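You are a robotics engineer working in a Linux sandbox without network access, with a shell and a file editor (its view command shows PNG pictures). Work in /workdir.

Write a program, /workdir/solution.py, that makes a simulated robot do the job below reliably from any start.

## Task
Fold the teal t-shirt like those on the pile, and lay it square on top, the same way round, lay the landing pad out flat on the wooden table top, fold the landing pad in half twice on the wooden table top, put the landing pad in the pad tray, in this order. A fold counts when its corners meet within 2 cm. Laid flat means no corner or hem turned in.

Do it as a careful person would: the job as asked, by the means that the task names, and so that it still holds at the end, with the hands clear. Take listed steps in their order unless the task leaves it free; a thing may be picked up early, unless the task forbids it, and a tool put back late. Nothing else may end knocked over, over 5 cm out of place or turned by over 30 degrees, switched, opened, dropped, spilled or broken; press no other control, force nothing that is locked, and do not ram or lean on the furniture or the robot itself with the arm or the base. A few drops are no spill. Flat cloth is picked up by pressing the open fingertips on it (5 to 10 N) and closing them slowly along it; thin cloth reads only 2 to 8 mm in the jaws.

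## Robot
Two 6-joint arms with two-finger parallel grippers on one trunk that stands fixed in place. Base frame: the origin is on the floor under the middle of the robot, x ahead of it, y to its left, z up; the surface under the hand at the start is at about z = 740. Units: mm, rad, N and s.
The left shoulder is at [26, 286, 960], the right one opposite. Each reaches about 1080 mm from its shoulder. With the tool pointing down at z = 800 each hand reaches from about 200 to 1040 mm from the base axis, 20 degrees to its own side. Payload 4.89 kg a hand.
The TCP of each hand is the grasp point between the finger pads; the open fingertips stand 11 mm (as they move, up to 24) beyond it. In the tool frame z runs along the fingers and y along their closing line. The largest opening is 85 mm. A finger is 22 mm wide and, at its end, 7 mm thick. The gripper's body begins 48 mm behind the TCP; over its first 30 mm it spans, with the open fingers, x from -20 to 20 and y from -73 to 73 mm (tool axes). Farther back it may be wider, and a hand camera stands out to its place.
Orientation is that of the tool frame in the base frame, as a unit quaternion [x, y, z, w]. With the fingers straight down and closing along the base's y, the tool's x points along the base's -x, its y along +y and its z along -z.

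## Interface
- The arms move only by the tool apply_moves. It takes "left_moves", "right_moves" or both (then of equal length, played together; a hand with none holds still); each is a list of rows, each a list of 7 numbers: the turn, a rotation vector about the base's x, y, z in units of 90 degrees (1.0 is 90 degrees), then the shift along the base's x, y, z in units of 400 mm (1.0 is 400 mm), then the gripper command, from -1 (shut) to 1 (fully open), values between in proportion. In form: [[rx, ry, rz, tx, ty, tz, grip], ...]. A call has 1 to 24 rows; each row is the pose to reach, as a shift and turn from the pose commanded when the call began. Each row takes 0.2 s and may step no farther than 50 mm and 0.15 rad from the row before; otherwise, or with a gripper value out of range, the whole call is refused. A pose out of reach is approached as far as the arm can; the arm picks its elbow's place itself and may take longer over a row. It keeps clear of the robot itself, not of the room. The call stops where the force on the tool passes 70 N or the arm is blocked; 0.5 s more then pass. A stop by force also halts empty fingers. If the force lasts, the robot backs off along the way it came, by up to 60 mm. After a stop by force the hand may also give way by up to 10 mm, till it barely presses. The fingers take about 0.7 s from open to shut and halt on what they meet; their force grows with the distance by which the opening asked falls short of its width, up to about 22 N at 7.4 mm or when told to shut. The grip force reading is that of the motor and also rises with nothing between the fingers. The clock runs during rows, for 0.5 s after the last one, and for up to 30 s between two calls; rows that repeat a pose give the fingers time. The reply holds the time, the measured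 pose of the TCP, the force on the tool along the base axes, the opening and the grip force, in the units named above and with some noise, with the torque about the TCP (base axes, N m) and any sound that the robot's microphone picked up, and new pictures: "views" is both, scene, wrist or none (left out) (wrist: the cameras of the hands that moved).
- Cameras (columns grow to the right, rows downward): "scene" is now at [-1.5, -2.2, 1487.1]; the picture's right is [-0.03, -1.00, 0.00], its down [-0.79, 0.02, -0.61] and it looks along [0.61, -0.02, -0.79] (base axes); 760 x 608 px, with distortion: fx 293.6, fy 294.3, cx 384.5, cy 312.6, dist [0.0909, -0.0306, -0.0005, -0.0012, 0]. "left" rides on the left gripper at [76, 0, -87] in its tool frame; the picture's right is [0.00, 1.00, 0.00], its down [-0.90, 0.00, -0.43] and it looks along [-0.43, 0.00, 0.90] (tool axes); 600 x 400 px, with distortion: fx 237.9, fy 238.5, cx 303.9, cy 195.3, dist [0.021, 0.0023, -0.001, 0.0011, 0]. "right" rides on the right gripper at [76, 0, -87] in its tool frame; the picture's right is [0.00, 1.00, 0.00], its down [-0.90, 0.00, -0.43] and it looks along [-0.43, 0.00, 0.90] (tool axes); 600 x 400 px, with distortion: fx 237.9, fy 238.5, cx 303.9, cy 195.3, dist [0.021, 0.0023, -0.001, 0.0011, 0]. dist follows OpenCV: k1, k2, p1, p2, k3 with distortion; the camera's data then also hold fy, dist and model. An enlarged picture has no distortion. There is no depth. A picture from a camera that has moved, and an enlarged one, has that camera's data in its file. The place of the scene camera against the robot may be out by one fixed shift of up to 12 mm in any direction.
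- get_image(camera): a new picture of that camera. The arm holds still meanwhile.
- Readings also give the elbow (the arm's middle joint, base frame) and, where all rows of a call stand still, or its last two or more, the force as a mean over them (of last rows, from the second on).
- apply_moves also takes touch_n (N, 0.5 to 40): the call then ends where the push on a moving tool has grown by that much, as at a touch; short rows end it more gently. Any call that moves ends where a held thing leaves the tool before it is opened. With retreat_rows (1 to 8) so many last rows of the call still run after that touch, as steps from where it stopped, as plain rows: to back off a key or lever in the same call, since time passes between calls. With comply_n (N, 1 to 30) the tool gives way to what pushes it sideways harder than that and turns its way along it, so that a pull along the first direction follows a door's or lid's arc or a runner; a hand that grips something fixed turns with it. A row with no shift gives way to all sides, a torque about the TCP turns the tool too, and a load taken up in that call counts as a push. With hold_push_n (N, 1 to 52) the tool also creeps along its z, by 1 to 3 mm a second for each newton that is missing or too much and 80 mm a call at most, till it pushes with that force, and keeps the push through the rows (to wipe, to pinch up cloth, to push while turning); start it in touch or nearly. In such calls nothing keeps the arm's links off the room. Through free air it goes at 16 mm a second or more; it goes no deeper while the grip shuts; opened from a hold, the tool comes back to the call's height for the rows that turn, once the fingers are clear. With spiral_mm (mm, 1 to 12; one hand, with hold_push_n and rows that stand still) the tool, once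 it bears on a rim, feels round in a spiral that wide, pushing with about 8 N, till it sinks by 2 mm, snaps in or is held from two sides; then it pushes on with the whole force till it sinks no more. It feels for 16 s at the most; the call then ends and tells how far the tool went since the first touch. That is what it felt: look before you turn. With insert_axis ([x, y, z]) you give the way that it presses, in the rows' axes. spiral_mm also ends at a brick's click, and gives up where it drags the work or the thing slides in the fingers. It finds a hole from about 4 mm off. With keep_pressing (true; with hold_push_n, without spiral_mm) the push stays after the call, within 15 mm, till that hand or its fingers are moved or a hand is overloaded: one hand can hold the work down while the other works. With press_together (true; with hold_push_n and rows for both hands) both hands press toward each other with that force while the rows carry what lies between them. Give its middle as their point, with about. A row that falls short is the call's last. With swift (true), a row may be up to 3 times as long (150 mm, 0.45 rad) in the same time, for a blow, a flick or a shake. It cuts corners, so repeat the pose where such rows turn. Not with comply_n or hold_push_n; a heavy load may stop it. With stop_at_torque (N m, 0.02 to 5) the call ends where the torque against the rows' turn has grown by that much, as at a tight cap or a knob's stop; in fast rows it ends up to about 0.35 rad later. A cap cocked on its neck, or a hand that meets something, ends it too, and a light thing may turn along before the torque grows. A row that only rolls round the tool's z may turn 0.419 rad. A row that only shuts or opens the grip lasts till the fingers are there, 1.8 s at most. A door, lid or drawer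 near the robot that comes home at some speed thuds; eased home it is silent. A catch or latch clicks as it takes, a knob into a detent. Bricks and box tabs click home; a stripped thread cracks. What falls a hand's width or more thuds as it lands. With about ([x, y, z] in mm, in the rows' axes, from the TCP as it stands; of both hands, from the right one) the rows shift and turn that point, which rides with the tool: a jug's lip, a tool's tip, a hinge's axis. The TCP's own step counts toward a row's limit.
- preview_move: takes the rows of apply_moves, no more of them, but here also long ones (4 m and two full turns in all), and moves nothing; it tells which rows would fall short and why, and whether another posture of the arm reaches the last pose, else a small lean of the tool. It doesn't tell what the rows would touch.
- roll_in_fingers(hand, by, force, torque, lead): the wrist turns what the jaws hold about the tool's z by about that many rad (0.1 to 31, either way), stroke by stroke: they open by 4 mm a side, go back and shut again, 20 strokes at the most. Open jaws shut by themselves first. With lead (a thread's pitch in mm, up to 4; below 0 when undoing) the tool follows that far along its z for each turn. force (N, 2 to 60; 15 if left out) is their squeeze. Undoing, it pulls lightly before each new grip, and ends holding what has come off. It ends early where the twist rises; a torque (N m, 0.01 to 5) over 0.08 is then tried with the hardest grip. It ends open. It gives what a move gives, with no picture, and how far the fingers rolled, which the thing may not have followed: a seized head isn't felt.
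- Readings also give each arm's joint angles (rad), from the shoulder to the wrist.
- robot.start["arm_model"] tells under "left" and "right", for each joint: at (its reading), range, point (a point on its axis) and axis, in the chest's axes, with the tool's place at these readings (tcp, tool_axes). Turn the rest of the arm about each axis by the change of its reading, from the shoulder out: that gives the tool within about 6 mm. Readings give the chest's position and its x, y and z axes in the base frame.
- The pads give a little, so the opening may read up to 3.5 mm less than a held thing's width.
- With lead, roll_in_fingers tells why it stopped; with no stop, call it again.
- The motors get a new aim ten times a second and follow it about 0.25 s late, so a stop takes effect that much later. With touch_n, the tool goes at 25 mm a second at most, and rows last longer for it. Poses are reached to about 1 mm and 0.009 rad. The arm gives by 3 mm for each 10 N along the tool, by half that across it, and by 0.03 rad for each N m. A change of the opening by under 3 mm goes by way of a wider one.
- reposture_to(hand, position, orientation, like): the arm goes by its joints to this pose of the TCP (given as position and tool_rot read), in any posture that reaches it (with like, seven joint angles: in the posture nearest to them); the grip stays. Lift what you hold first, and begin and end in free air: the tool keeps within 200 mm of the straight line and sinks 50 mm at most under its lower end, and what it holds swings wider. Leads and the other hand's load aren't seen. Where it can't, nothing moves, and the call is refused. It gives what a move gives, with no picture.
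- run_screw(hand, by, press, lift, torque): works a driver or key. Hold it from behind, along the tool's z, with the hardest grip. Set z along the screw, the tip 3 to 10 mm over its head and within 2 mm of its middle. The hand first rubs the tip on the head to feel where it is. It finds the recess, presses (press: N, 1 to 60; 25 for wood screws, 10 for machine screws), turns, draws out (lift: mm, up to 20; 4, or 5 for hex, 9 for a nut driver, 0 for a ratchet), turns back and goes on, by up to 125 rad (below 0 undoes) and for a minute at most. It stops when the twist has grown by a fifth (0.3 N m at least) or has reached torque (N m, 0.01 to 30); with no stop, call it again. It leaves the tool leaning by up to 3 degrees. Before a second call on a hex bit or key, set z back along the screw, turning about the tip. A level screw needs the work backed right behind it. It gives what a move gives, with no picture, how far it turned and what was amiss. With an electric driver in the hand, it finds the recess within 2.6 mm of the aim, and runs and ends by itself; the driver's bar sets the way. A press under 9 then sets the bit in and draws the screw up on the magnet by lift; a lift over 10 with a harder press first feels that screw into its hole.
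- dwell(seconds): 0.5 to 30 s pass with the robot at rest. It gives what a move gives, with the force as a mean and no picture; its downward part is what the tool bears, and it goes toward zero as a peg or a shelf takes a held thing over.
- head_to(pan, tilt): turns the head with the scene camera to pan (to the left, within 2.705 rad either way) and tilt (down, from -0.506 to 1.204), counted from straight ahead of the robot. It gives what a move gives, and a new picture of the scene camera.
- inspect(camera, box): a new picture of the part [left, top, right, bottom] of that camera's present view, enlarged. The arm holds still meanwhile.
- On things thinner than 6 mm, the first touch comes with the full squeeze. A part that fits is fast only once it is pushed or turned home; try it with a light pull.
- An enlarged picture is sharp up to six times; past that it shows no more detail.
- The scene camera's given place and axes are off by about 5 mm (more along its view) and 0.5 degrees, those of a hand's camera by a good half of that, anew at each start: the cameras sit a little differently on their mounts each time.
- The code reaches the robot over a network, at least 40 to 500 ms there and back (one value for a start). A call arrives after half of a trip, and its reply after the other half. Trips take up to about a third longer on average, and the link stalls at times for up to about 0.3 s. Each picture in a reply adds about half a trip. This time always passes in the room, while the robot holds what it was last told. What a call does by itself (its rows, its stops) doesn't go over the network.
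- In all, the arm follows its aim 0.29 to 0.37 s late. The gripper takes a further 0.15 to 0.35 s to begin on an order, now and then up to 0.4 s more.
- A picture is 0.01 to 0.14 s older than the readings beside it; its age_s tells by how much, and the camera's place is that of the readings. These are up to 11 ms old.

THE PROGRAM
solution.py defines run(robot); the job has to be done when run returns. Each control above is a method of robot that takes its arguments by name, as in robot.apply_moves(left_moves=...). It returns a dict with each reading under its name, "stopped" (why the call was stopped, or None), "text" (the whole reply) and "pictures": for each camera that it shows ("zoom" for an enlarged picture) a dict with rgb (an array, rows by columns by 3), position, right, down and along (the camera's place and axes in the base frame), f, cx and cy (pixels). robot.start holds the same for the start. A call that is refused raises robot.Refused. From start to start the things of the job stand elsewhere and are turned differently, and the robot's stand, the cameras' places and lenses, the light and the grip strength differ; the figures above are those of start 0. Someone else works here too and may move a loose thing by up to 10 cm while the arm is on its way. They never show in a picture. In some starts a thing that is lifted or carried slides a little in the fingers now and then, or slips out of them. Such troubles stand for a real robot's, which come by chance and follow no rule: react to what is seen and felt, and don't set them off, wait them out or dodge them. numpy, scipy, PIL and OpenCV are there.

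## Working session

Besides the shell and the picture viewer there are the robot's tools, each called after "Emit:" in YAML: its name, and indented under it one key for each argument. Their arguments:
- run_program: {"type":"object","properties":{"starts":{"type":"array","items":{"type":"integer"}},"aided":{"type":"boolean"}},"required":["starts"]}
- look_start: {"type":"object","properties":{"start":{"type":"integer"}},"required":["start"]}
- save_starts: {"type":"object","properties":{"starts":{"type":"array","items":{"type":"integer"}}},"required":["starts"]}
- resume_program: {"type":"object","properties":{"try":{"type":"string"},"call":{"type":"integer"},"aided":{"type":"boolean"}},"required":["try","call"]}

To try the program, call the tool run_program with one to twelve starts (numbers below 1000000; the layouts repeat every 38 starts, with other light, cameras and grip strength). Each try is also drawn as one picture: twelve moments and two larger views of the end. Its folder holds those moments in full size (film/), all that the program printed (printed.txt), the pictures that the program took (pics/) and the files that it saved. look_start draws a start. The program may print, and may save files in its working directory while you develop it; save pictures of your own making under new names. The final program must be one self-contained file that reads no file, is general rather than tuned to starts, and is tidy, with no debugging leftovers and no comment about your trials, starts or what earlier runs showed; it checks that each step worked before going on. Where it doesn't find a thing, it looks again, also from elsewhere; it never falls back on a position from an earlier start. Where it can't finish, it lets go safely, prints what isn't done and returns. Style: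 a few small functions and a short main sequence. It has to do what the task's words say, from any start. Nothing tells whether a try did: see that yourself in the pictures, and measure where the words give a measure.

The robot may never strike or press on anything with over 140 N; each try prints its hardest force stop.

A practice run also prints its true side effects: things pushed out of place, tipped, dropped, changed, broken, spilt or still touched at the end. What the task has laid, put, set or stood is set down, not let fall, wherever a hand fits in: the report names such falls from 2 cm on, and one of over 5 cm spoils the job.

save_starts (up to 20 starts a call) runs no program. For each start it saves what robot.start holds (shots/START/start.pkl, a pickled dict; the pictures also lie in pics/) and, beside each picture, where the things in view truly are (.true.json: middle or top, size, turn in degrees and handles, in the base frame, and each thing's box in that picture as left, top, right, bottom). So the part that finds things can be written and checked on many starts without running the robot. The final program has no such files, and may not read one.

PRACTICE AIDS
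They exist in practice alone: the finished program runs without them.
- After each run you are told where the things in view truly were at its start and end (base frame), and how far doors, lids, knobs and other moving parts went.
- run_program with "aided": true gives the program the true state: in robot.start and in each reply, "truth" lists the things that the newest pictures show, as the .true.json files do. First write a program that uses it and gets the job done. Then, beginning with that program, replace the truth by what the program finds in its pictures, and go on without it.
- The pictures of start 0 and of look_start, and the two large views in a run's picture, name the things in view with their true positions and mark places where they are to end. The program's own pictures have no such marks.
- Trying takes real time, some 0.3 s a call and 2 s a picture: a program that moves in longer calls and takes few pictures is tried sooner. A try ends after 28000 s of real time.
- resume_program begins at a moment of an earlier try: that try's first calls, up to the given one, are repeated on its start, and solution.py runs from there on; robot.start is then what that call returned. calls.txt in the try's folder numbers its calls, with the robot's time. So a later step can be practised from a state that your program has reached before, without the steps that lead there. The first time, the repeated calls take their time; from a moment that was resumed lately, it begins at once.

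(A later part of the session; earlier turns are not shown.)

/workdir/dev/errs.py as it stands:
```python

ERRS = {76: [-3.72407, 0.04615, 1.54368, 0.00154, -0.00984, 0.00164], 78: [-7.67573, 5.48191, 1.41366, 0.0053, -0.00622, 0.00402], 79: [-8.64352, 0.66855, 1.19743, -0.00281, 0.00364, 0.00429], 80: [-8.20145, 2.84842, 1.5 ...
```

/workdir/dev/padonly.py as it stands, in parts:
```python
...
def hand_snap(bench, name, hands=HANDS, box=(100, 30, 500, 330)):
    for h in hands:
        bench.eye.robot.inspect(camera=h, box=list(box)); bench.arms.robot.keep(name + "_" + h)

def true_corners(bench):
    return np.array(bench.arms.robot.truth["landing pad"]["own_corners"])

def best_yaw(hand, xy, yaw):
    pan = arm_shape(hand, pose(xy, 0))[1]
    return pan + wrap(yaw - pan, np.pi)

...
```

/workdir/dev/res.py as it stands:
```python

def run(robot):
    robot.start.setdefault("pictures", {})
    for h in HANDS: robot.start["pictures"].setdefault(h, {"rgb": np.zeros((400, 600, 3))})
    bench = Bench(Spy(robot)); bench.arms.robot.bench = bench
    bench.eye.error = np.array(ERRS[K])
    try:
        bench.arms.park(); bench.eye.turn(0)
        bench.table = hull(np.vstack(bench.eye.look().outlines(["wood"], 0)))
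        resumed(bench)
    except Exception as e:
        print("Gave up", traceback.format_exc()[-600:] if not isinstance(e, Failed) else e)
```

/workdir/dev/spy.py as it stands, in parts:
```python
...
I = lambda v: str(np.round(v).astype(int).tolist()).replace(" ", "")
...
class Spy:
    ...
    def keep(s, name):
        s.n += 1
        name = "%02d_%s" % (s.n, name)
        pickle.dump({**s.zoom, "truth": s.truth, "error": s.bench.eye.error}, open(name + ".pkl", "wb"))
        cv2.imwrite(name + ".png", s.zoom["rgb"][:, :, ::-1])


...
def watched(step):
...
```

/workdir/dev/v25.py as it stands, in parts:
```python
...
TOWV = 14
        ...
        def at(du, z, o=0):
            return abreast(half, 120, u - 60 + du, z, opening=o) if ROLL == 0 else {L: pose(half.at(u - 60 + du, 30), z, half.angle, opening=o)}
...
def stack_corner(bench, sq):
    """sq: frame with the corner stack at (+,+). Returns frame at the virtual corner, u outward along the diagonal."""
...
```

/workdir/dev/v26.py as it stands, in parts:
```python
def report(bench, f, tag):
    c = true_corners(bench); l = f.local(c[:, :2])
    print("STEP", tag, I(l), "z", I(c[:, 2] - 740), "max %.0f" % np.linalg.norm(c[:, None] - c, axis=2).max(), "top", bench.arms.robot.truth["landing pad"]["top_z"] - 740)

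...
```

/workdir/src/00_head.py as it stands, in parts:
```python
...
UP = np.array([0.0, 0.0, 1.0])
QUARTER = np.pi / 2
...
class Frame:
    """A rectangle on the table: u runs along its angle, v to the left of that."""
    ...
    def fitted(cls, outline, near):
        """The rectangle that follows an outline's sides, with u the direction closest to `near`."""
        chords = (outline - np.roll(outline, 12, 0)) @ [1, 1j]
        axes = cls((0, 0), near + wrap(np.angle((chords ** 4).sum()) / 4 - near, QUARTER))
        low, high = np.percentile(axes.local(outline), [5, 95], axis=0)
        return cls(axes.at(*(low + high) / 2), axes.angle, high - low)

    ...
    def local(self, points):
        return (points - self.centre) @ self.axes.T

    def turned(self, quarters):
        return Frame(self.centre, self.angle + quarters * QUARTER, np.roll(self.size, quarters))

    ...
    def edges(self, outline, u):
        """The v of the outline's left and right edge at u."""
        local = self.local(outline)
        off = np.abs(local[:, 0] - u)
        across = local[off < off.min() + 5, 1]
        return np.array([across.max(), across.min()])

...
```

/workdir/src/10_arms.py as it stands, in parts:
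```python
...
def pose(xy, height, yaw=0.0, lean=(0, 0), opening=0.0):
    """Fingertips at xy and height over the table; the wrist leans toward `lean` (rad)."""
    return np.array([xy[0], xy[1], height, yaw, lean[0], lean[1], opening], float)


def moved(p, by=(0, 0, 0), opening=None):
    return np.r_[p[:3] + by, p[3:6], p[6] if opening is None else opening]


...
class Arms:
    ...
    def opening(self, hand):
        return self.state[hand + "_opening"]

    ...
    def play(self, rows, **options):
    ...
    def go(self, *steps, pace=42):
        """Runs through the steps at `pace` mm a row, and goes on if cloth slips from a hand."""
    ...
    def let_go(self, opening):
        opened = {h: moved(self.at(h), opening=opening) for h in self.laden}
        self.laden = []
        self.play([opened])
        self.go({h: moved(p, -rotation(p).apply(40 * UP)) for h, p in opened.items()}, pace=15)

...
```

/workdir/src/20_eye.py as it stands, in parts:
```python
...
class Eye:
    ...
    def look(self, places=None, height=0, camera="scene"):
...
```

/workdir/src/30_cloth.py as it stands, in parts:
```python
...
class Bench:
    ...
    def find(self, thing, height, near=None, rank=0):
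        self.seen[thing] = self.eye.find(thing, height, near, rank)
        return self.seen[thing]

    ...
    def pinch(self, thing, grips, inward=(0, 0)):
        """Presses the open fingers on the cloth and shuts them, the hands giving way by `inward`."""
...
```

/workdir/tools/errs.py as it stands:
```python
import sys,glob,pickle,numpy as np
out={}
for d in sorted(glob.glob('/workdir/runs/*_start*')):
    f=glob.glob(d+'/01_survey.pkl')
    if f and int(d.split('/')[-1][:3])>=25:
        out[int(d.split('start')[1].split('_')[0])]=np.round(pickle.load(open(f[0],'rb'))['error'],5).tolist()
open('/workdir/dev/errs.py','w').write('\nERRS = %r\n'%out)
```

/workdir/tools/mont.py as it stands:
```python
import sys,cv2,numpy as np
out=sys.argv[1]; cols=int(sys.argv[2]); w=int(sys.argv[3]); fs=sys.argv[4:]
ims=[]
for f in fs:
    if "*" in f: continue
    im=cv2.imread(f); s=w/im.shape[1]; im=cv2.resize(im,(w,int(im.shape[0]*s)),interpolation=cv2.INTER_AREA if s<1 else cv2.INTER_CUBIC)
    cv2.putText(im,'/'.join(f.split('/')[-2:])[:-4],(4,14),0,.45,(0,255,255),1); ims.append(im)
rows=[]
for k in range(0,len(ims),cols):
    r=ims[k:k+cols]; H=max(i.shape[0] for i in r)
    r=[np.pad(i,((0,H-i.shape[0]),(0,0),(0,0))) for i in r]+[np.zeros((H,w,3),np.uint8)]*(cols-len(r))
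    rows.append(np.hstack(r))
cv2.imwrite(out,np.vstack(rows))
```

```bash
cd /workdir
cat > dev/x.py <<'E'

def pluck(bench, x, yaw, start, by, o, name):
    a = bench.arms
    p = x.at(*start); q = x.at(*(start + by))
    a.go({L: pose(p, 40, yaw, opening=o)}, {L: pose(p, 6, yaw, opening=o)}, pace=30)
    now = a.at(L)
    a.play([{L: moved(now, opening=k)} for k in (o, o, 0, 0)], hold_push_n=5)
    a.go({L: pose(p, 18, yaw)}, {L: pose(q, 18, yaw)}, pace=8)
    print("STEP o", a.opening(L))
    hand_snap(bench, "held", [L]); report(bench, x, "held")
    a.go({L: pose(q, 7, yaw)}, *[{L: pose(q, 7 - 13 * (k / 85) ** 2.3, yaw, opening=k)} for k in (0, o / 2, o, o + 10)], pace=8)
    a.go({L: moved(a.at(L), 30 * UP)}, {L: pose(x.at(-15), 130, yaw, opening=80)}, pace=30)
    bench.eye.look(camera=L); a.robot.keep(name); report(bench, x, name)

def resumed(bench):
    pack = Frame.fitted(bench.find("pad", 10), 0.1)
    x, yaw = stack_corner(bench, pack.turned(1)); report(bench, x, "start")
    for i, o in enumerate((44, 44)):
        c = x.local(true_corners(bench)[:, :2])
        by = c[[0, 2, 3]].mean(0) - c[1]
        print("STEP by", I(by))
        if np.linalg.norm(by) < 8: break
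        pluck(bench, x, yaw, c[1] - (42, 0), by, o, "pluck%d" % i)
    bench.find("pad", 10); bench.arms.robot.keep("end")
E
cat > tools/rb.sh <<'E'
#!/bin/sh
cd /workdir && tools/build.sh dev/spy.py dev/once.py dev/padonly.py dev/v25.py dev/errs.py dev/res.py dev/v26.py "$@"; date
E
cat > tools/last.sh <<'E'
#!/bin/sh
cd /workdir && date; d=$(ls -d runs/* | tail -1); echo $d; grep -E "STEP|Gave|   !|Error" $d/log.txt | cut -c1-200; python3 tools/mont.py my/m.png 4 400 $d/[0-9]*.png
E
chmod +x tools/*.sh; tools/rb.sh dev/x.py
```

```text
1050 solution.py
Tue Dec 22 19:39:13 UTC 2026
```

Emit:
resume_program:
  try: "025_start83"
  call: 86
  aided: true

```text
start 83: the program ran to its end; ended at 222 s after 24 calls; force stops 0; side effects: none; picture: runs/027_start83/film.png
truly, at the start (base frame, mm): teal t-shirt middle [556.0, -200.0, 742.0], its own corners (two of the hem, then the upper outer ends) [[325.0, -33.0, 742.0], [325.0, -366.0, 742.0], [671.0, -452.0, 743.0], [671.0, 52.0, 743.0]], the middle of its top edge [759.0, -200.0, 742.0], 100% lying open; landing pad middle [432.0, 218.0, 739.0], its own corners [[259.0, 431.0, 727.0], [267.0, 52.0, 686.0], [598.0, 13.0, 749.0], [631.0, 393.0, 741.0]], 99% lying open; wooden table top top [655.0, -200.0, 740.0], turned -90.0 degrees; pad tray top [787.0, 396.0, 744.0], turned 6.0 degrees; pad tray middle [787.0, 396.0, 757.0], turned 6.0 degrees
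truly, at the end (base frame, mm): teal t-shirt middle [489.0, -826.0, 777.0], its own corners (two of the hem, then the upper outer ends) [[423.0, -799.0, 742.0], [412.0, -893.0, 742.0], [484.0, -891.0, 741.0], [487.0, -781.0, 741.0]], the middle of its top edge [525.0, -885.0, 745.0], 18% lying open; landing pad middle [464.0, 359.0, 747.0], its own corners [[357.0, 431.0, 741.0], [360.0, 426.0, 745.0], [359.0, 423.0, 744.0], [361.0, 423.0, 743.0]], 25% lying open; wooden table top top [655.0, -200.0, 740.0], turned -90.0 degrees; pad tray top [787.0, 396.0, 744.0], turned 6.0 degrees; folded teal t-shirt middle [495.0, -605.0, 771.0], turned -89.0 degrees; folded teal t-shirt middle [505.0, -601.0, 750.0], turned -91.0 degrees; pad tray middle [787.0, 396.0, 757.0], turned 6.0 degrees
```

```bash
/workdir/tools/last.sh
```

```text
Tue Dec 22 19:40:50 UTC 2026
runs/027_start83
STEP start [[0,14],[-8,-19],[-11,20],[-9,18]] z [1,1,4,3] max 39 top 44.0
STEP by [1,36]
STEP o 2.5
STEP held [[1,12],[-16,12],[-8,15],[-6,16]] z [1,37,4,3] max 40 top 42.0
STEP pluck0 [[2,14],[-3,31],[-7,16],[-7,17]] z [1,10,4,3] max 20 top 44.0
STEP by [-2,-15]
STEP o 2.1
STEP held [[2,19],[-9,31],[-5,24],[-5,23]] z [1,6,4,3] max 17 top 41.0
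STEP pluck1 [[2,19],[-4,21],[-5,24],[-6,23]] z [1,5,4,3] max 9 top 42.0
```

View /workdir/my/m.png

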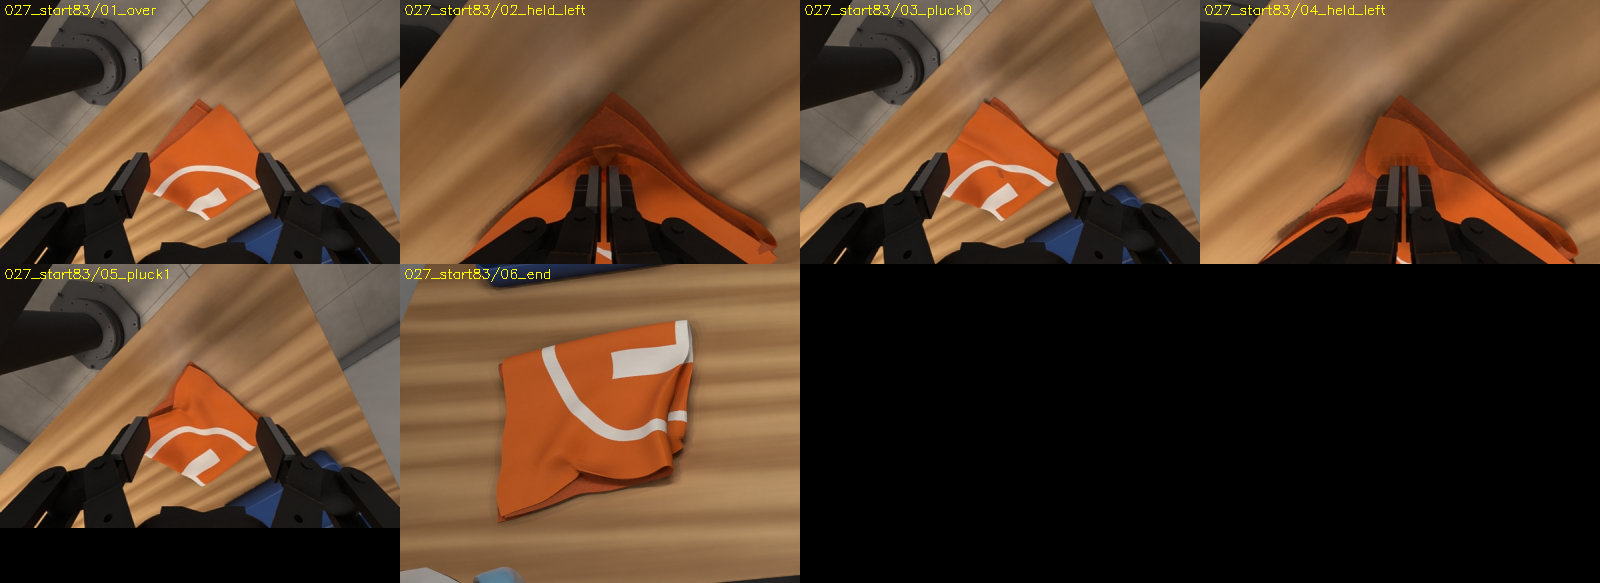

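```bash
cd /workdir
for r in 013 015 016 017 018 019 020 021 022 023 024 025; do echo "run $r: left-tool $(grep -l 'left the tool' runs/${r}_*/log.txt | sed 's/.*start//; s/.log.txt//' | tr '\n' ' ') | slipped $(grep -l 'slipped' runs/${r}_*/log.txt | sed 's/.*start//; s/.log.txt//' | tr '\n' ' ') | moved $(grep -l 'been moved' runs/${r}_*/log.txt | sed 's/.*start//; s/.log.txt//' | tr '\n' ' ')"; done; grep -h "   !" runs/*/log.txt | sed -E 's/[0-9]+/N/g' | cut -c1-150 | sort | uniq -c | sort -rn | head -12; ls runs | sed 's/.*start//' | sort -n | uniq | tr '\n' ' '
```

```text
run 013: left-tool 14 9  | slipped 27  | moved 2 7 
run 015: left-tool 52  | slipped  | moved 39 40 
run 016: left-tool  | slipped  | moved 
run 017: left-tool  | slipped  | moved 
run 018: left-tool 84 86  | slipped 84 86  | moved 
run 019: left-tool 85  | slipped  | moved 
run 020: left-tool  | slipped  | moved 
run 021: left-tool  | slipped  | moved 
run 022: left-tool 76  | slipped  | moved 
run 023: left-tool 88  | slipped  | moved 
run 024: left-tool 79  | slipped 79  | moved 
run 025: left-tool  | slipped  | moved 
     40    ! stops so far: N, the hardest at N N
     33    ! call N stopped in row N (left hand): the force on the tool passed its limit at N N (the readings are from after the stop); the commanded pose is 
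     33    ! call N left hand out of reach, approached as far as the arm can: row N (row N: the arm would meet the other arm; short by N.N mm and N.N rad)
     31    ! call N stopped in row N (left hand): the held thing left the tool; the commanded pose is now the measured one
     31    ! call N right hand out of reach, approached as far as the arm can: row N (row N: the arm would meet the other arm; short by N.N mm and N.N rad)
     27    ! call N stopped in row N (right hand): the held thing left the tool; the commanded pose is now the measured one
     19    ! call N stopped in row N (left hand): the arm was blocked (arm near the other arm); the commanded pose is now the measured one
     17    ! call N left hand out of reach, approached as far as the arm can: row N (row N: the arm would meet the robot's body; short by N.N mm and N.N rad)
     15    ! call N left hand out of reach, approached as far as the arm can: row N (row N: joint N at its end (N is at the shoulder); short by N.N mm and N.N
     12    ! call N stopped in row N (right hand): the force on the tool passed its limit at N N (the readings are from after the stop); the commanded pose is
     11    ! stopped in row N (left hand): the held thing left the tool; the commanded pose is now the measured one
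      8    ! stopped in row N (right hand): the held thing left the tool; the commanded pose is now the measured one
0 1 2 3 4 5 6 7 9 10 12 14 16 17 22 24 27 31 32 37 38 39 40 41 42 44 45 47 52 60 62 65 69 70 75 76 78 79 80 82 83 84 85 86 88 89 90 92 98 100 120 128 138 166 176 204 228 252 266 290 304 328 342 366 380 404 418 442 456 480 494 518 532 556 570 594 608 632 646 670 
```

```bash
cd /workdir; for d in 013_start2 013_start7 015_start39 015_start40; do echo == $d; grep -B6 -m1 "been moved" runs/$d/log.txt | cut -c1-170; done; for d in 019_start85 023_start88 024_start79 015_start52; do echo == $d; grep -B3 -A2 -m1 "left the tool" runs/$d/log.txt | grep -v TRUE| cut -c1-130; done
```

```text
== 013_start2
       #53 t=81 w=445 l [407,-19,818] F[-1,0,0] o24.0 g0 r [384,-191,818] F[0,0,0] o23.6 g0
       #54 t=86 w=450 l [560,582,1064] F[1,0,0] o0.0 g16 r [559,-676,1062] F[0,0,0] o0.0 g18
STEP fold_across t=86 [507,-117] -0.14 size [227,199] corners [[103,69],[94,-50],[67,25],[60,-34]] neck [119,2] top 35 open 0.30 ok
BEGIN stack #56
       #61 t=89 w=461 l [560,582,1064] F[0,-1,0] o0.0 g15 r [461,-519,1058] F[0,0,1] o85.2 g0
       #63 t=92 w=465 l [560,582,1064] F[-1,0,-1] o0.0 g16 r [498,-180,838] F[0,0,0] o55.7 g0
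STEP stack t=92 [443,-553] 0.02 size [203,175] corners [[186,486],[158,370],[143,448],[127,391]] neck [190,417] top 35 open 0.30 pile [2,-2] FAIL something has been moved
== 013_start7
       #54 t=102 w=605 l [560,581,1067] F[0,0,0] o0.0 g24 r [562,-680,1063] F[0,0,1] o0.0 g24
WAIVED the shirt is not folded across
STEP fold_across t=102 [596,-265] 0.04 size [214,222] corners [[95,44],[79,-51],[68,-8],[85,-2]] neck [112,-11] top 34 open 0.31 ok
BEGIN stack #56
       #61 t=106 w=618 l [560,581,1067] F[0,0,0] o0.0 g24 r [513,-595,1054] F[0,0,0] o85.3 g0
       #63 t=109 w=622 l [560,581,1067] F[0,-1,0] o0.0 g24 r [601,-339,844] F[0,0,0] o56.0 g0
STEP stack t=109 [494,-605] 0.02 size [205,176] corners [[203,383],[189,288],[177,332],[194,337]] neck [221,329] top 34 open 0.31 pile [1,0] FAIL something has been moved
== 015_start39
    TRUE teal [[[672,-213,754],[657,-285,757],[645,-262,746],[634,-313,772]],[692,-261,742],780,0.24]
       #68 t=129 w=708 l [558,578,1063] F[-1,-1,0] o0.2 g21 r [594,-303,775] F[-1,2,6] o9.6 g27
       #69 t=131 w=728 l [559,578,1063] F[0,1,0] o0.2 g22 r [592,-314,820] F[2,2,0] o9.4 g25
    TRUE teal [[[668,-227,756],[661,-301,773],[639,-279,746],[636,-321,812]],[689,-276,758],822,0.23]
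       #70 t=134 w=760 l [558,578,1063] F[0,0,0] o0.2 g22 r [588,-182,865] F[0,0,-2] o9.4 g26
    TRUE teal [[[668,-230,750],[660,-177,812],[631,-215,765],[632,-190,857]],[692,-164,801],869,0.14]
STEP stack t=134 [590,-248] 0.04 size [203,169] corners [[79,15],[73,68],[42,31],[44,56]] neck [105,80] top 129 open 0.14 pile [-211,-399] FAIL something has been moved
== 015_start40
       #141 t=256 w=1031 l [738,32,806] F[0,0,0] o25.8 g0 r [517,-236,803] F[0,1,0] o26.3 g0
       #142 t=262 w=1035 l [560,580,1064] F[0,0,0] o0.4 g24 r [561,-682,1064] F[0,0,-1] o0.3 g22
STEP fold_once t=262 [546,-30] -0.72 size [195,386] pairs [-3,15] [-13,10] max 16 top 19 open 0.53 ok
BEGIN fold_again #144
       #147 t=270 w=1043 l [473,31,865] F[0,-1,0] o56.0 g0 r [604,-81,864] F[0,0,0] o56.6 g0
       #148 t=270 w=1044 l [476,33,833] F[-1,-1,0] o56.0 g0 r [606,-81,834] F[-1,-1,0] o56.6 g0
STEP fold_again t=270 [809,290] 0.31 size [286,267] corners [[163,104],[-157,-91],[-159,-107],[152,94]] max 385 top 19 open 0.53 FAIL something has been moved
== 019_start85
   hold #65 t=129 w=456 l [474,56,767] F[2,1,9] o2.8 g4 r [599,-59,767] F[-2,-1,8] o2.2 g1
       #66 t=130 w=464 l [474,56,768] F[2,1,7] o2.8 g4 r [599,-59,767] F[-2,0,5] o1.6 g1
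   ! call 67 stopped in row 3 (right hand): the held thing left the tool; the commanded pose is now the measured one
       #67 t=132 w=471 l [473,54,776] F[-1,-1,0] o2.7 g30 r [599,-59,778] F[0,0,1] o0.0 g19
== 023_start88
   hold #79 t=163 w=686 l [530,68,768] F[-4,0,16] o3.2 g11 r [651,-48,766] F[-1,2,7] o4.4 g4
       #80 t=164 w=692 l [530,68,768] F[-2,0,12] o3.2 g12 r [650,-48,767] F[0,2,5] o4.1 g2
   ! call 82 stopped in row 3 (right hand): the held thing left the tool; the commanded pose is now the measured one
       #82 t=166 w=702 l [530,69,790] F[-1,1,0] o3.2 g10 r [650,-49,790] F[0,1,0] o0.1 g20
== 024_start79
       #131 t=295 w=897 l [527,-65,767] F[2,-1,5] o3.4 g12 r [609,-204,768] F[3,0,10] o5.0 g7
   ! call 132 stopped in row 5 (right hand): the held thing left the tool; the commanded pose is now the measured one
       #132 t=296 w=904 l [529,-67,821] F[0,1,0] o3.4 g12 r [608,-200,819] F[0,-1,0] o0.0 g29
== 015_start52
   hold #94 t=203 w=1003 l [386,88,763] F[1,2,6] o54.2 g1 r [387,-148,762] F[0,0,4] o55.1 g2
       #95 t=205 w=1006 l [386,88,763] F[1,2,9] o54.4 g3 r [387,-148,762] F[0,-1,6] o55.1 g1
   ! call 96 stopped in row 3 (left hand): the held thing left the tool; the commanded pose is now the measured one
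       #96 t=206 w=1010 l [385,89,777] F[-1,1,1] o53.2 g0 r [386,-149,777] F[0,0,1] o54.0 g0
       #97 t=208 w=1012 l [387,90,802] F[1,0,0] o54.2 g0 r [388,-151,802] F[1,0,0] o54.0 g0
```

```bash
cd /workdir && cat > dev/x.py <<'E'

def close_up(bench, x, yaw, name):
    a = bench.arms
    a.go({L: pose(x.at(-35), 80, yaw, opening=60)}, pace=30)
    hand_snap(bench, name, [L], (220, 85, 390, 225)); report(bench, x, name)

def pluck(bench, x, yaw, start, by, o, name, floor=0):
    a = bench.arms
    p = x.at(*start); q = x.at(*(start + by))
    a.go({L: pose(p, 45, yaw, opening=o)}, {L: pose(p, floor + 6, yaw, opening=o)}, pace=30)
    now = a.at(L)
    a.play([{L: moved(now, opening=k)} for k in (o, o, 0, 0)], hold_push_n=5)
    a.go({L: pose(p, floor + 18, yaw)}, {L: pose(q, floor + 18, yaw)}, pace=8)
    print("STEP o", a.opening(L))
    a.go({L: pose(q, floor + 7, yaw)}, *[{L: pose(q, floor + 7 - 13 * (k / 85) ** 2.3, yaw, opening=k)} for k in (0, o / 2, o, o + 10)], pace=8)
    a.go({L: moved(a.at(L), 30 * UP)})
    close_up(bench, x, yaw, name)

def align(bench, pack, floor):
    x, yaw = stack_corner(bench, pack.turned(1)); close_up(bench, x, yaw, "start")
    for i in range(3):
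        c = x.local(true_corners(bench)[:, :2])
        by = c[[0, 2, 3]].mean(0) - c[1]
        print("STEP by", I(by))
        if np.linalg.norm(by) < 11: break
        pluck(bench, x, yaw, c[1] - (42, 0), by * 0.65, 44, "pluck%d" % i, floor)
    out = Frame.fitted(bench.find("pad", 10), pack.angle); bench.arms.robot.keep("end")
    return out

def put_in_tray(bench, pack):
    a = bench.arms
    pad = bench.seen["pad"]
    tray = Frame.fitted(bench.find("tray", 25), pack.angle)
    u = pack.turned(-1).edges(pad, -TOWV)[0]
    p = pack.at(u - 10, TOWV); yaw = best_yaw(L, p, pack.angle + QUARTER)
    bench.pinch("pad", {L: pose(p, 8, yaw, opening=52)}, -24 * pack.axes[0])
    p = a.at(L)[:2]
    goal = Frame(tray.at(0, TOWV - 10), tray.angle); y2 = yaw + goal.angle - pack.angle
    a.go({L: pose(p, 50, yaw)}, {L: pose(goal.at(-170), 75, y2)}, {L: pose(goal.at(-70), 70, y2)}, {L: pose(goal.at(25), 45, y2)}, {L: pose(goal.at(80), 12, y2)}, pace=16)
    a.let_go(26)
    return Frame.fitted(bench.find("pad", 14), tray.angle)

def resumed(bench):
    bench.eye.confirm = lambda *a: None
    pack = align(bench, Frame.fitted(bench.find("pad", 10), 0.1), 0)
    align(bench, watched(put_in_tray)(bench, pack), 4)
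E
tools/rb.sh dev/x.py
```

```text
1072 solution.py
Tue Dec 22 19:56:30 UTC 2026
```

Emit:
resume_program:
  try: "025_start83"
  call: 86
  aided: true

```text
start 83: the program ran to its end; ended at 262 s after 46 calls; force stops 0; side effects: none; picture: runs/028_start83/film.png
truly, at the start (base frame, mm): teal t-shirt middle [556.0, -200.0, 742.0], its own corners (two of the hem, then the upper outer ends) [[325.0, -33.0, 742.0], [325.0, -366.0, 742.0], [671.0, -452.0, 743.0], [671.0, 52.0, 743.0]], the middle of its top edge [759.0, -200.0, 742.0], 100% lying open; landing pad middle [432.0, 218.0, 739.0], its own corners [[259.0, 431.0, 727.0], [267.0, 52.0, 686.0], [598.0, 13.0, 749.0], [631.0, 393.0, 741.0]], 99% lying open; wooden table top top [655.0, -200.0, 740.0], turned -90.0 degrees; pad tray top [787.0, 396.0, 744.0], turned 6.0 degrees; pad tray middle [787.0, 396.0, 757.0], turned 6.0 degrees
truly, at the end (base frame, mm): teal t-shirt middle [489.0, -826.0, 777.0], its own corners (two of the hem, then the upper outer ends) [[423.0, -799.0, 742.0], [412.0, -893.0, 742.0], [484.0, -891.0, 741.0], [487.0, -781.0, 741.0]], the middle of its top edge [525.0, -885.0, 745.0], 18% lying open; landing pad middle [777.0, 399.0, 749.0], its own corners [[675.0, 486.0, 745.0], [685.0, 476.0, 755.0], [682.0, 475.0, 748.0], [679.0, 475.0, 747.0]], 26% lying open; wooden table top top [655.0, -200.0, 740.0], turned -90.0 degrees; pad tray top [787.0, 396.0, 744.0], turned 6.0 degrees; folded teal t-shirt middle [495.0, -605.0, 771.0], turned -89.0 degrees; folded teal t-shirt middle [505.0, -601.0, 750.0], turned -91.0 degrees; pad tray middle [787.0, 396.0, 757.0], turned 6.0 degrees
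```

```bash
/workdir/tools/last.sh
```

```text
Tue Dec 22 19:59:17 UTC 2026
runs/028_start83
STEP start [[0,14],[-8,-18],[-11,20],[-9,19]] z [1,1,4,3] max 39 top 44.0
STEP by [1,36]
STEP o 2.9
STEP pluck0 [[4,12],[-3,17],[-4,13],[-5,16]] z [1,10,4,3] max 12 top 42.0
STEP by [1,-3]
STEP put_in_tray t=238 [781,389] 0.03 size [209,188] corners [[-8,6],[17,6],[-3,-6],[-6,-5]] max 26 top 38 open 0.27 ok
STEP start [[2,0],[-16,-17],[-10,6],[-7,7]] z [5,11,9,7] max 26 top 38.0
STEP by [11,22]
STEP o 2.5
STEP pluck0 [[8,8],[-6,8],[-4,11],[-2,13]] z [5,15,8,7] max 17 top 40.0
STEP by [6,2]
```

View /workdir/my/m.png

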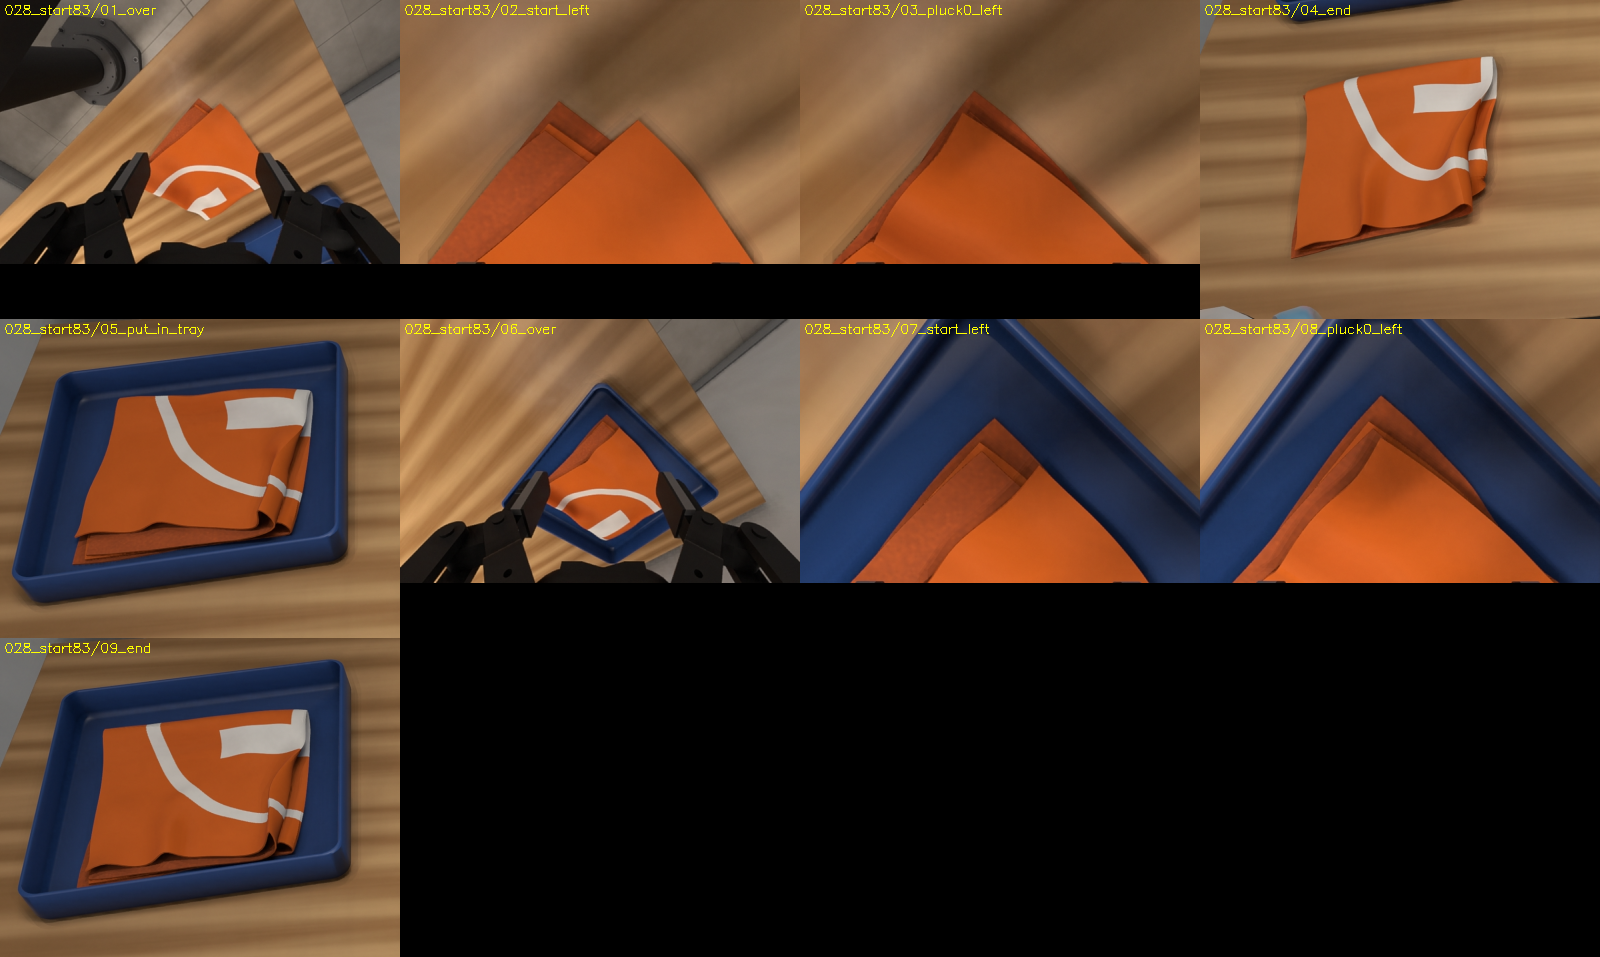

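```bash
cd /workdir
python3 - <<'E'
import glob,re
for d in sorted(glob.glob('runs/02[1-5]_*')):
    L=open(d+'/log.txt').read().split('\n')
    try: i=[k for k,l in enumerate(L) if l.startswith('BEGIN fold_again')][0]
    except: continue
    rest=L[i:]
    try: j=[k for k,l in enumerate(rest) if 'hold' in l][0]
    except: continue
    rows=[l for l in rest[j:] if ' #' in l and 'F[' in l][:4]
    res=[l for l in rest if l.startswith('STEP fold_again')][0]
    print(d[5:], [re.findall(r'o(-?[\d.]+) g(\d+)',l)[0] for l in rows], re.search(r'max (\d+)',res).group(1))
E
python3 tools/mont.py my/m.png 6 330 runs/025_*/*pinched_left.png runs/025_*/*ridge_left.png
```

```text
021_start76 [('6.7', '23'), ('6.7', '22'), ('4.7', '17'), ('4.7', '17')] 33
021_start78 [('56.5', '0'), ('56.5', '0'), ('56.5', '0'), ('56.5', '1')] 20
021_start79 [('56.0', '0'), ('56.0', '0'), ('56.0', '0'), ('56.0', '1')] 26
021_start80 [('4.1', '31'), ('4.1', '31'), ('4.1', '31'), ('4.1', '30')] 36
021_start83 [('64.4', '2'), ('64.0', '0'), ('64.0', '0'), ('65.5', '1')] 165
021_start84 [('63.7', '0'), ('63.7', '0'), ('63.7', '0'), ('63.6', '0')] 30
021_start85 [('4.2', '8'), ('4.2', '8'), ('4.2', '8'), ('4.2', '7')] 39
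021_start86 [('56.9', '1'), ('56.3', '0'), ('56.3', '0'), ('56.6', '0')] 46
021_start88 [('55.7', '0'), ('55.7', '0'), ('55.7', '0'), ('55.7', '0')] 22
021_start89 [('3.5', '4'), ('3.5', '3'), ('2.6', '24'), ('2.6', '24')] 168
021_start92 [('65.0', '0'), ('65.0', '0'), ('65.0', '0'), ('65.0', '0')] 379
021_start98 [('64.4', '0'), ('63.8', '0'), ('63.8', '0'), ('63.8', '0')] 41
022_start76 [('2.3', '27'), ('2.3', '27'), ('2.3', '27'), ('2.3', '26')] 153
022_start78 [('3.8', '6'), ('3.8', '6'), ('3.8', '5'), ('3.5', '4')] 41
022_start79 [('4.0', '7'), ('4.0', '7'), ('3.0', '4'), ('3.0', '4')] 149
022_start80 [('4.5', '31'), ('4.3', '31'), ('2.5', '31'), ('2.5', '31')] 117
022_start83 [('6.3', '20'), ('6.3', '19'), ('4.3', '25'), ('4.3', '25')] 28
022_start84 [('4.4', '6'), ('3.6', '5'), ('3.2', '3'), ('3.2', '2')] 143
022_start85 [('3.4', '4'), ('3.4', '5'), ('2.9', '4'), ('2.9', '3')] 160
022_start86 [('4.5', '7'), ('4.0', '7'), ('2.8', '4'), ('2.8', '4')] 135
022_start88 [('2.4', '25'), ('2.4', '25'), ('2.4', '25'), ('2.4', '24')] 160
022_start89 [('2.8', '11'), ('2.8', '11'), ('2.2', '10'), ('2.2', '11')] 152
022_start92 [('2.2', '12'), ('2.2', '13'), ('2.2', '13'), ('2.2', '13')] 137
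022_start98 [('3.1', '5'), ('3.1', '4'), ('2.8', '4'), ('2.8', '4')] 127
023_start76 [('2.8', '6'), ('2.8', '5'), ('2.8', '6'), ('2.8', '6')] 24
023_start78 [('6.1', '12'), ('6.1', '11')] 333
023_start79 [('5.5', '4'), ('5.1', '4'), ('2.5', '36'), ('2.5', '36')] 182
023_start80 [('4.0', '8'), ('3.7', '7'), ('3.4', '5'), ('3.4', '6')] 26
023_start83 [('6.4', '15'), ('6.1', '15')] 337
023_start84 [('6.0', '15'), ('2.4', '25')] 331
023_start85 [('2.8', '5'), ('2.8', '5'), ('2.8', '5'), ('2.8', '5')] 172
023_start86 [('2.9', '6'), ('2.9', '6'), ('2.9', '6'), ('2.9', '6')] 195
023_start88 [('3.2', '11'), ('3.2', '12'), ('3.2', '10'), ('3.2', '11')] 86
023_start89 [('6.5', '8'), ('6.5', '8'), ('6.1', '7'), ('4.2', '25')] 40
023_start92 [('7.7', '21'), ('7.0', '20'), ('4.5', '9'), ('4.5', '8')] 27
023_start98 [('3.5', '36'), ('3.5', '36'), ('3.5', '35'), ('3.5', '35')] 62
024_start76 [('3.6', '6'), ('3.2', '5'), ('3.0', '4'), ('3.0', '4')] 38
024_start78 [('4.0', '30'), ('4.0', '29'), ('3.2', '30'), ('3.2', '30')] 33
024_start79 [('2.6', '10'), ('2.6', '10'), ('2.6', '10'), ('50.6', '0')] 340
024_start80 [('2.6', '30'), ('2.6', '31'), ('2.6', '31'), ('50.4', '0')] 330
024_start83 [('2.4', '25'), ('2.4', '25'), ('2.4', '24'), ('49.7', '0')] 341
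024_start84 [('3.9', '24'), ('3.9', '25'), ('3.9', '25'), ('3.9', '25')] 42
024_start85 [('7.6', '29'), ('7.1', '28'), ('4.7', '20'), ('4.7', '20')] 25
024_start86 [('3.7', '4'), ('4.0', '4'), ('2.4', '24'), ('2.4', '23')] 27
024_start88 [('5.4', '4'), ('5.4', '4'), ('2.8', '24'), ('2.8', '25')] 40
024_start89 [('9.6', '22'), ('9.6', '22'), ('9.0', '20'), ('8.7', '20')] 175
024_start92 [('4.0', '37'), ('4.0', '36'), ('4.0', '37'), ('3.6', '37')] 32
024_start98 [('4.1', '9'), ('4.1', '9'), ('2.7', '4'), ('2.7', '4')] 158
025_start76 [('6.9', '24'), ('6.8', '24'), ('4.9', '18'), ('4.9', '18')] 28
025_start78 [('3.7', '5'), ('3.7', '4'), ('2.5', '30'), ('2.5', '30')] 261
025_start79 [('2.4', '19'), ('2.4', '19'), ('2.4', '19'), ('2.4', '19')] 166
025_start80 [('5.2', '31'), ('4.9', '30'), ('4.9', '31'), ('4.9', '30')] 35
025_start83 [('5.4', '5'), ('5.4', '5'), ('5.3', '5'), ('5.3', '4')] 39
025_start84 [('8.0', '24'), ('7.4', '24'), ('5.1', '17'), ('4.8', '17')] 24
025_start85 [('5.1', '5'), ('4.5', '4'), ('2.4', '30'), ('2.4', '30')] 173
025_start86 [('2.8', '5'), ('2.8', '5'), ('2.8', '5'), ('2.8', '4')] 177
025_start88 [('4.9', '3'), ('2.5', '24'), ('2.5', '25'), ('2.5', '25')] 183
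025_start89 [('5.2', '6'), ('5.2', '6'), ('5.2', '5'), ('4.8', '5')] 36
025_start92 [('3.4', '37'), ('3.4', '37'), ('3.4', '37'), ('3.4', '37')] 27
025_start98 [('6.1', '12'), ('6.1', '11'), ('4.6', '36'), ('4.6', '36')] 33
```

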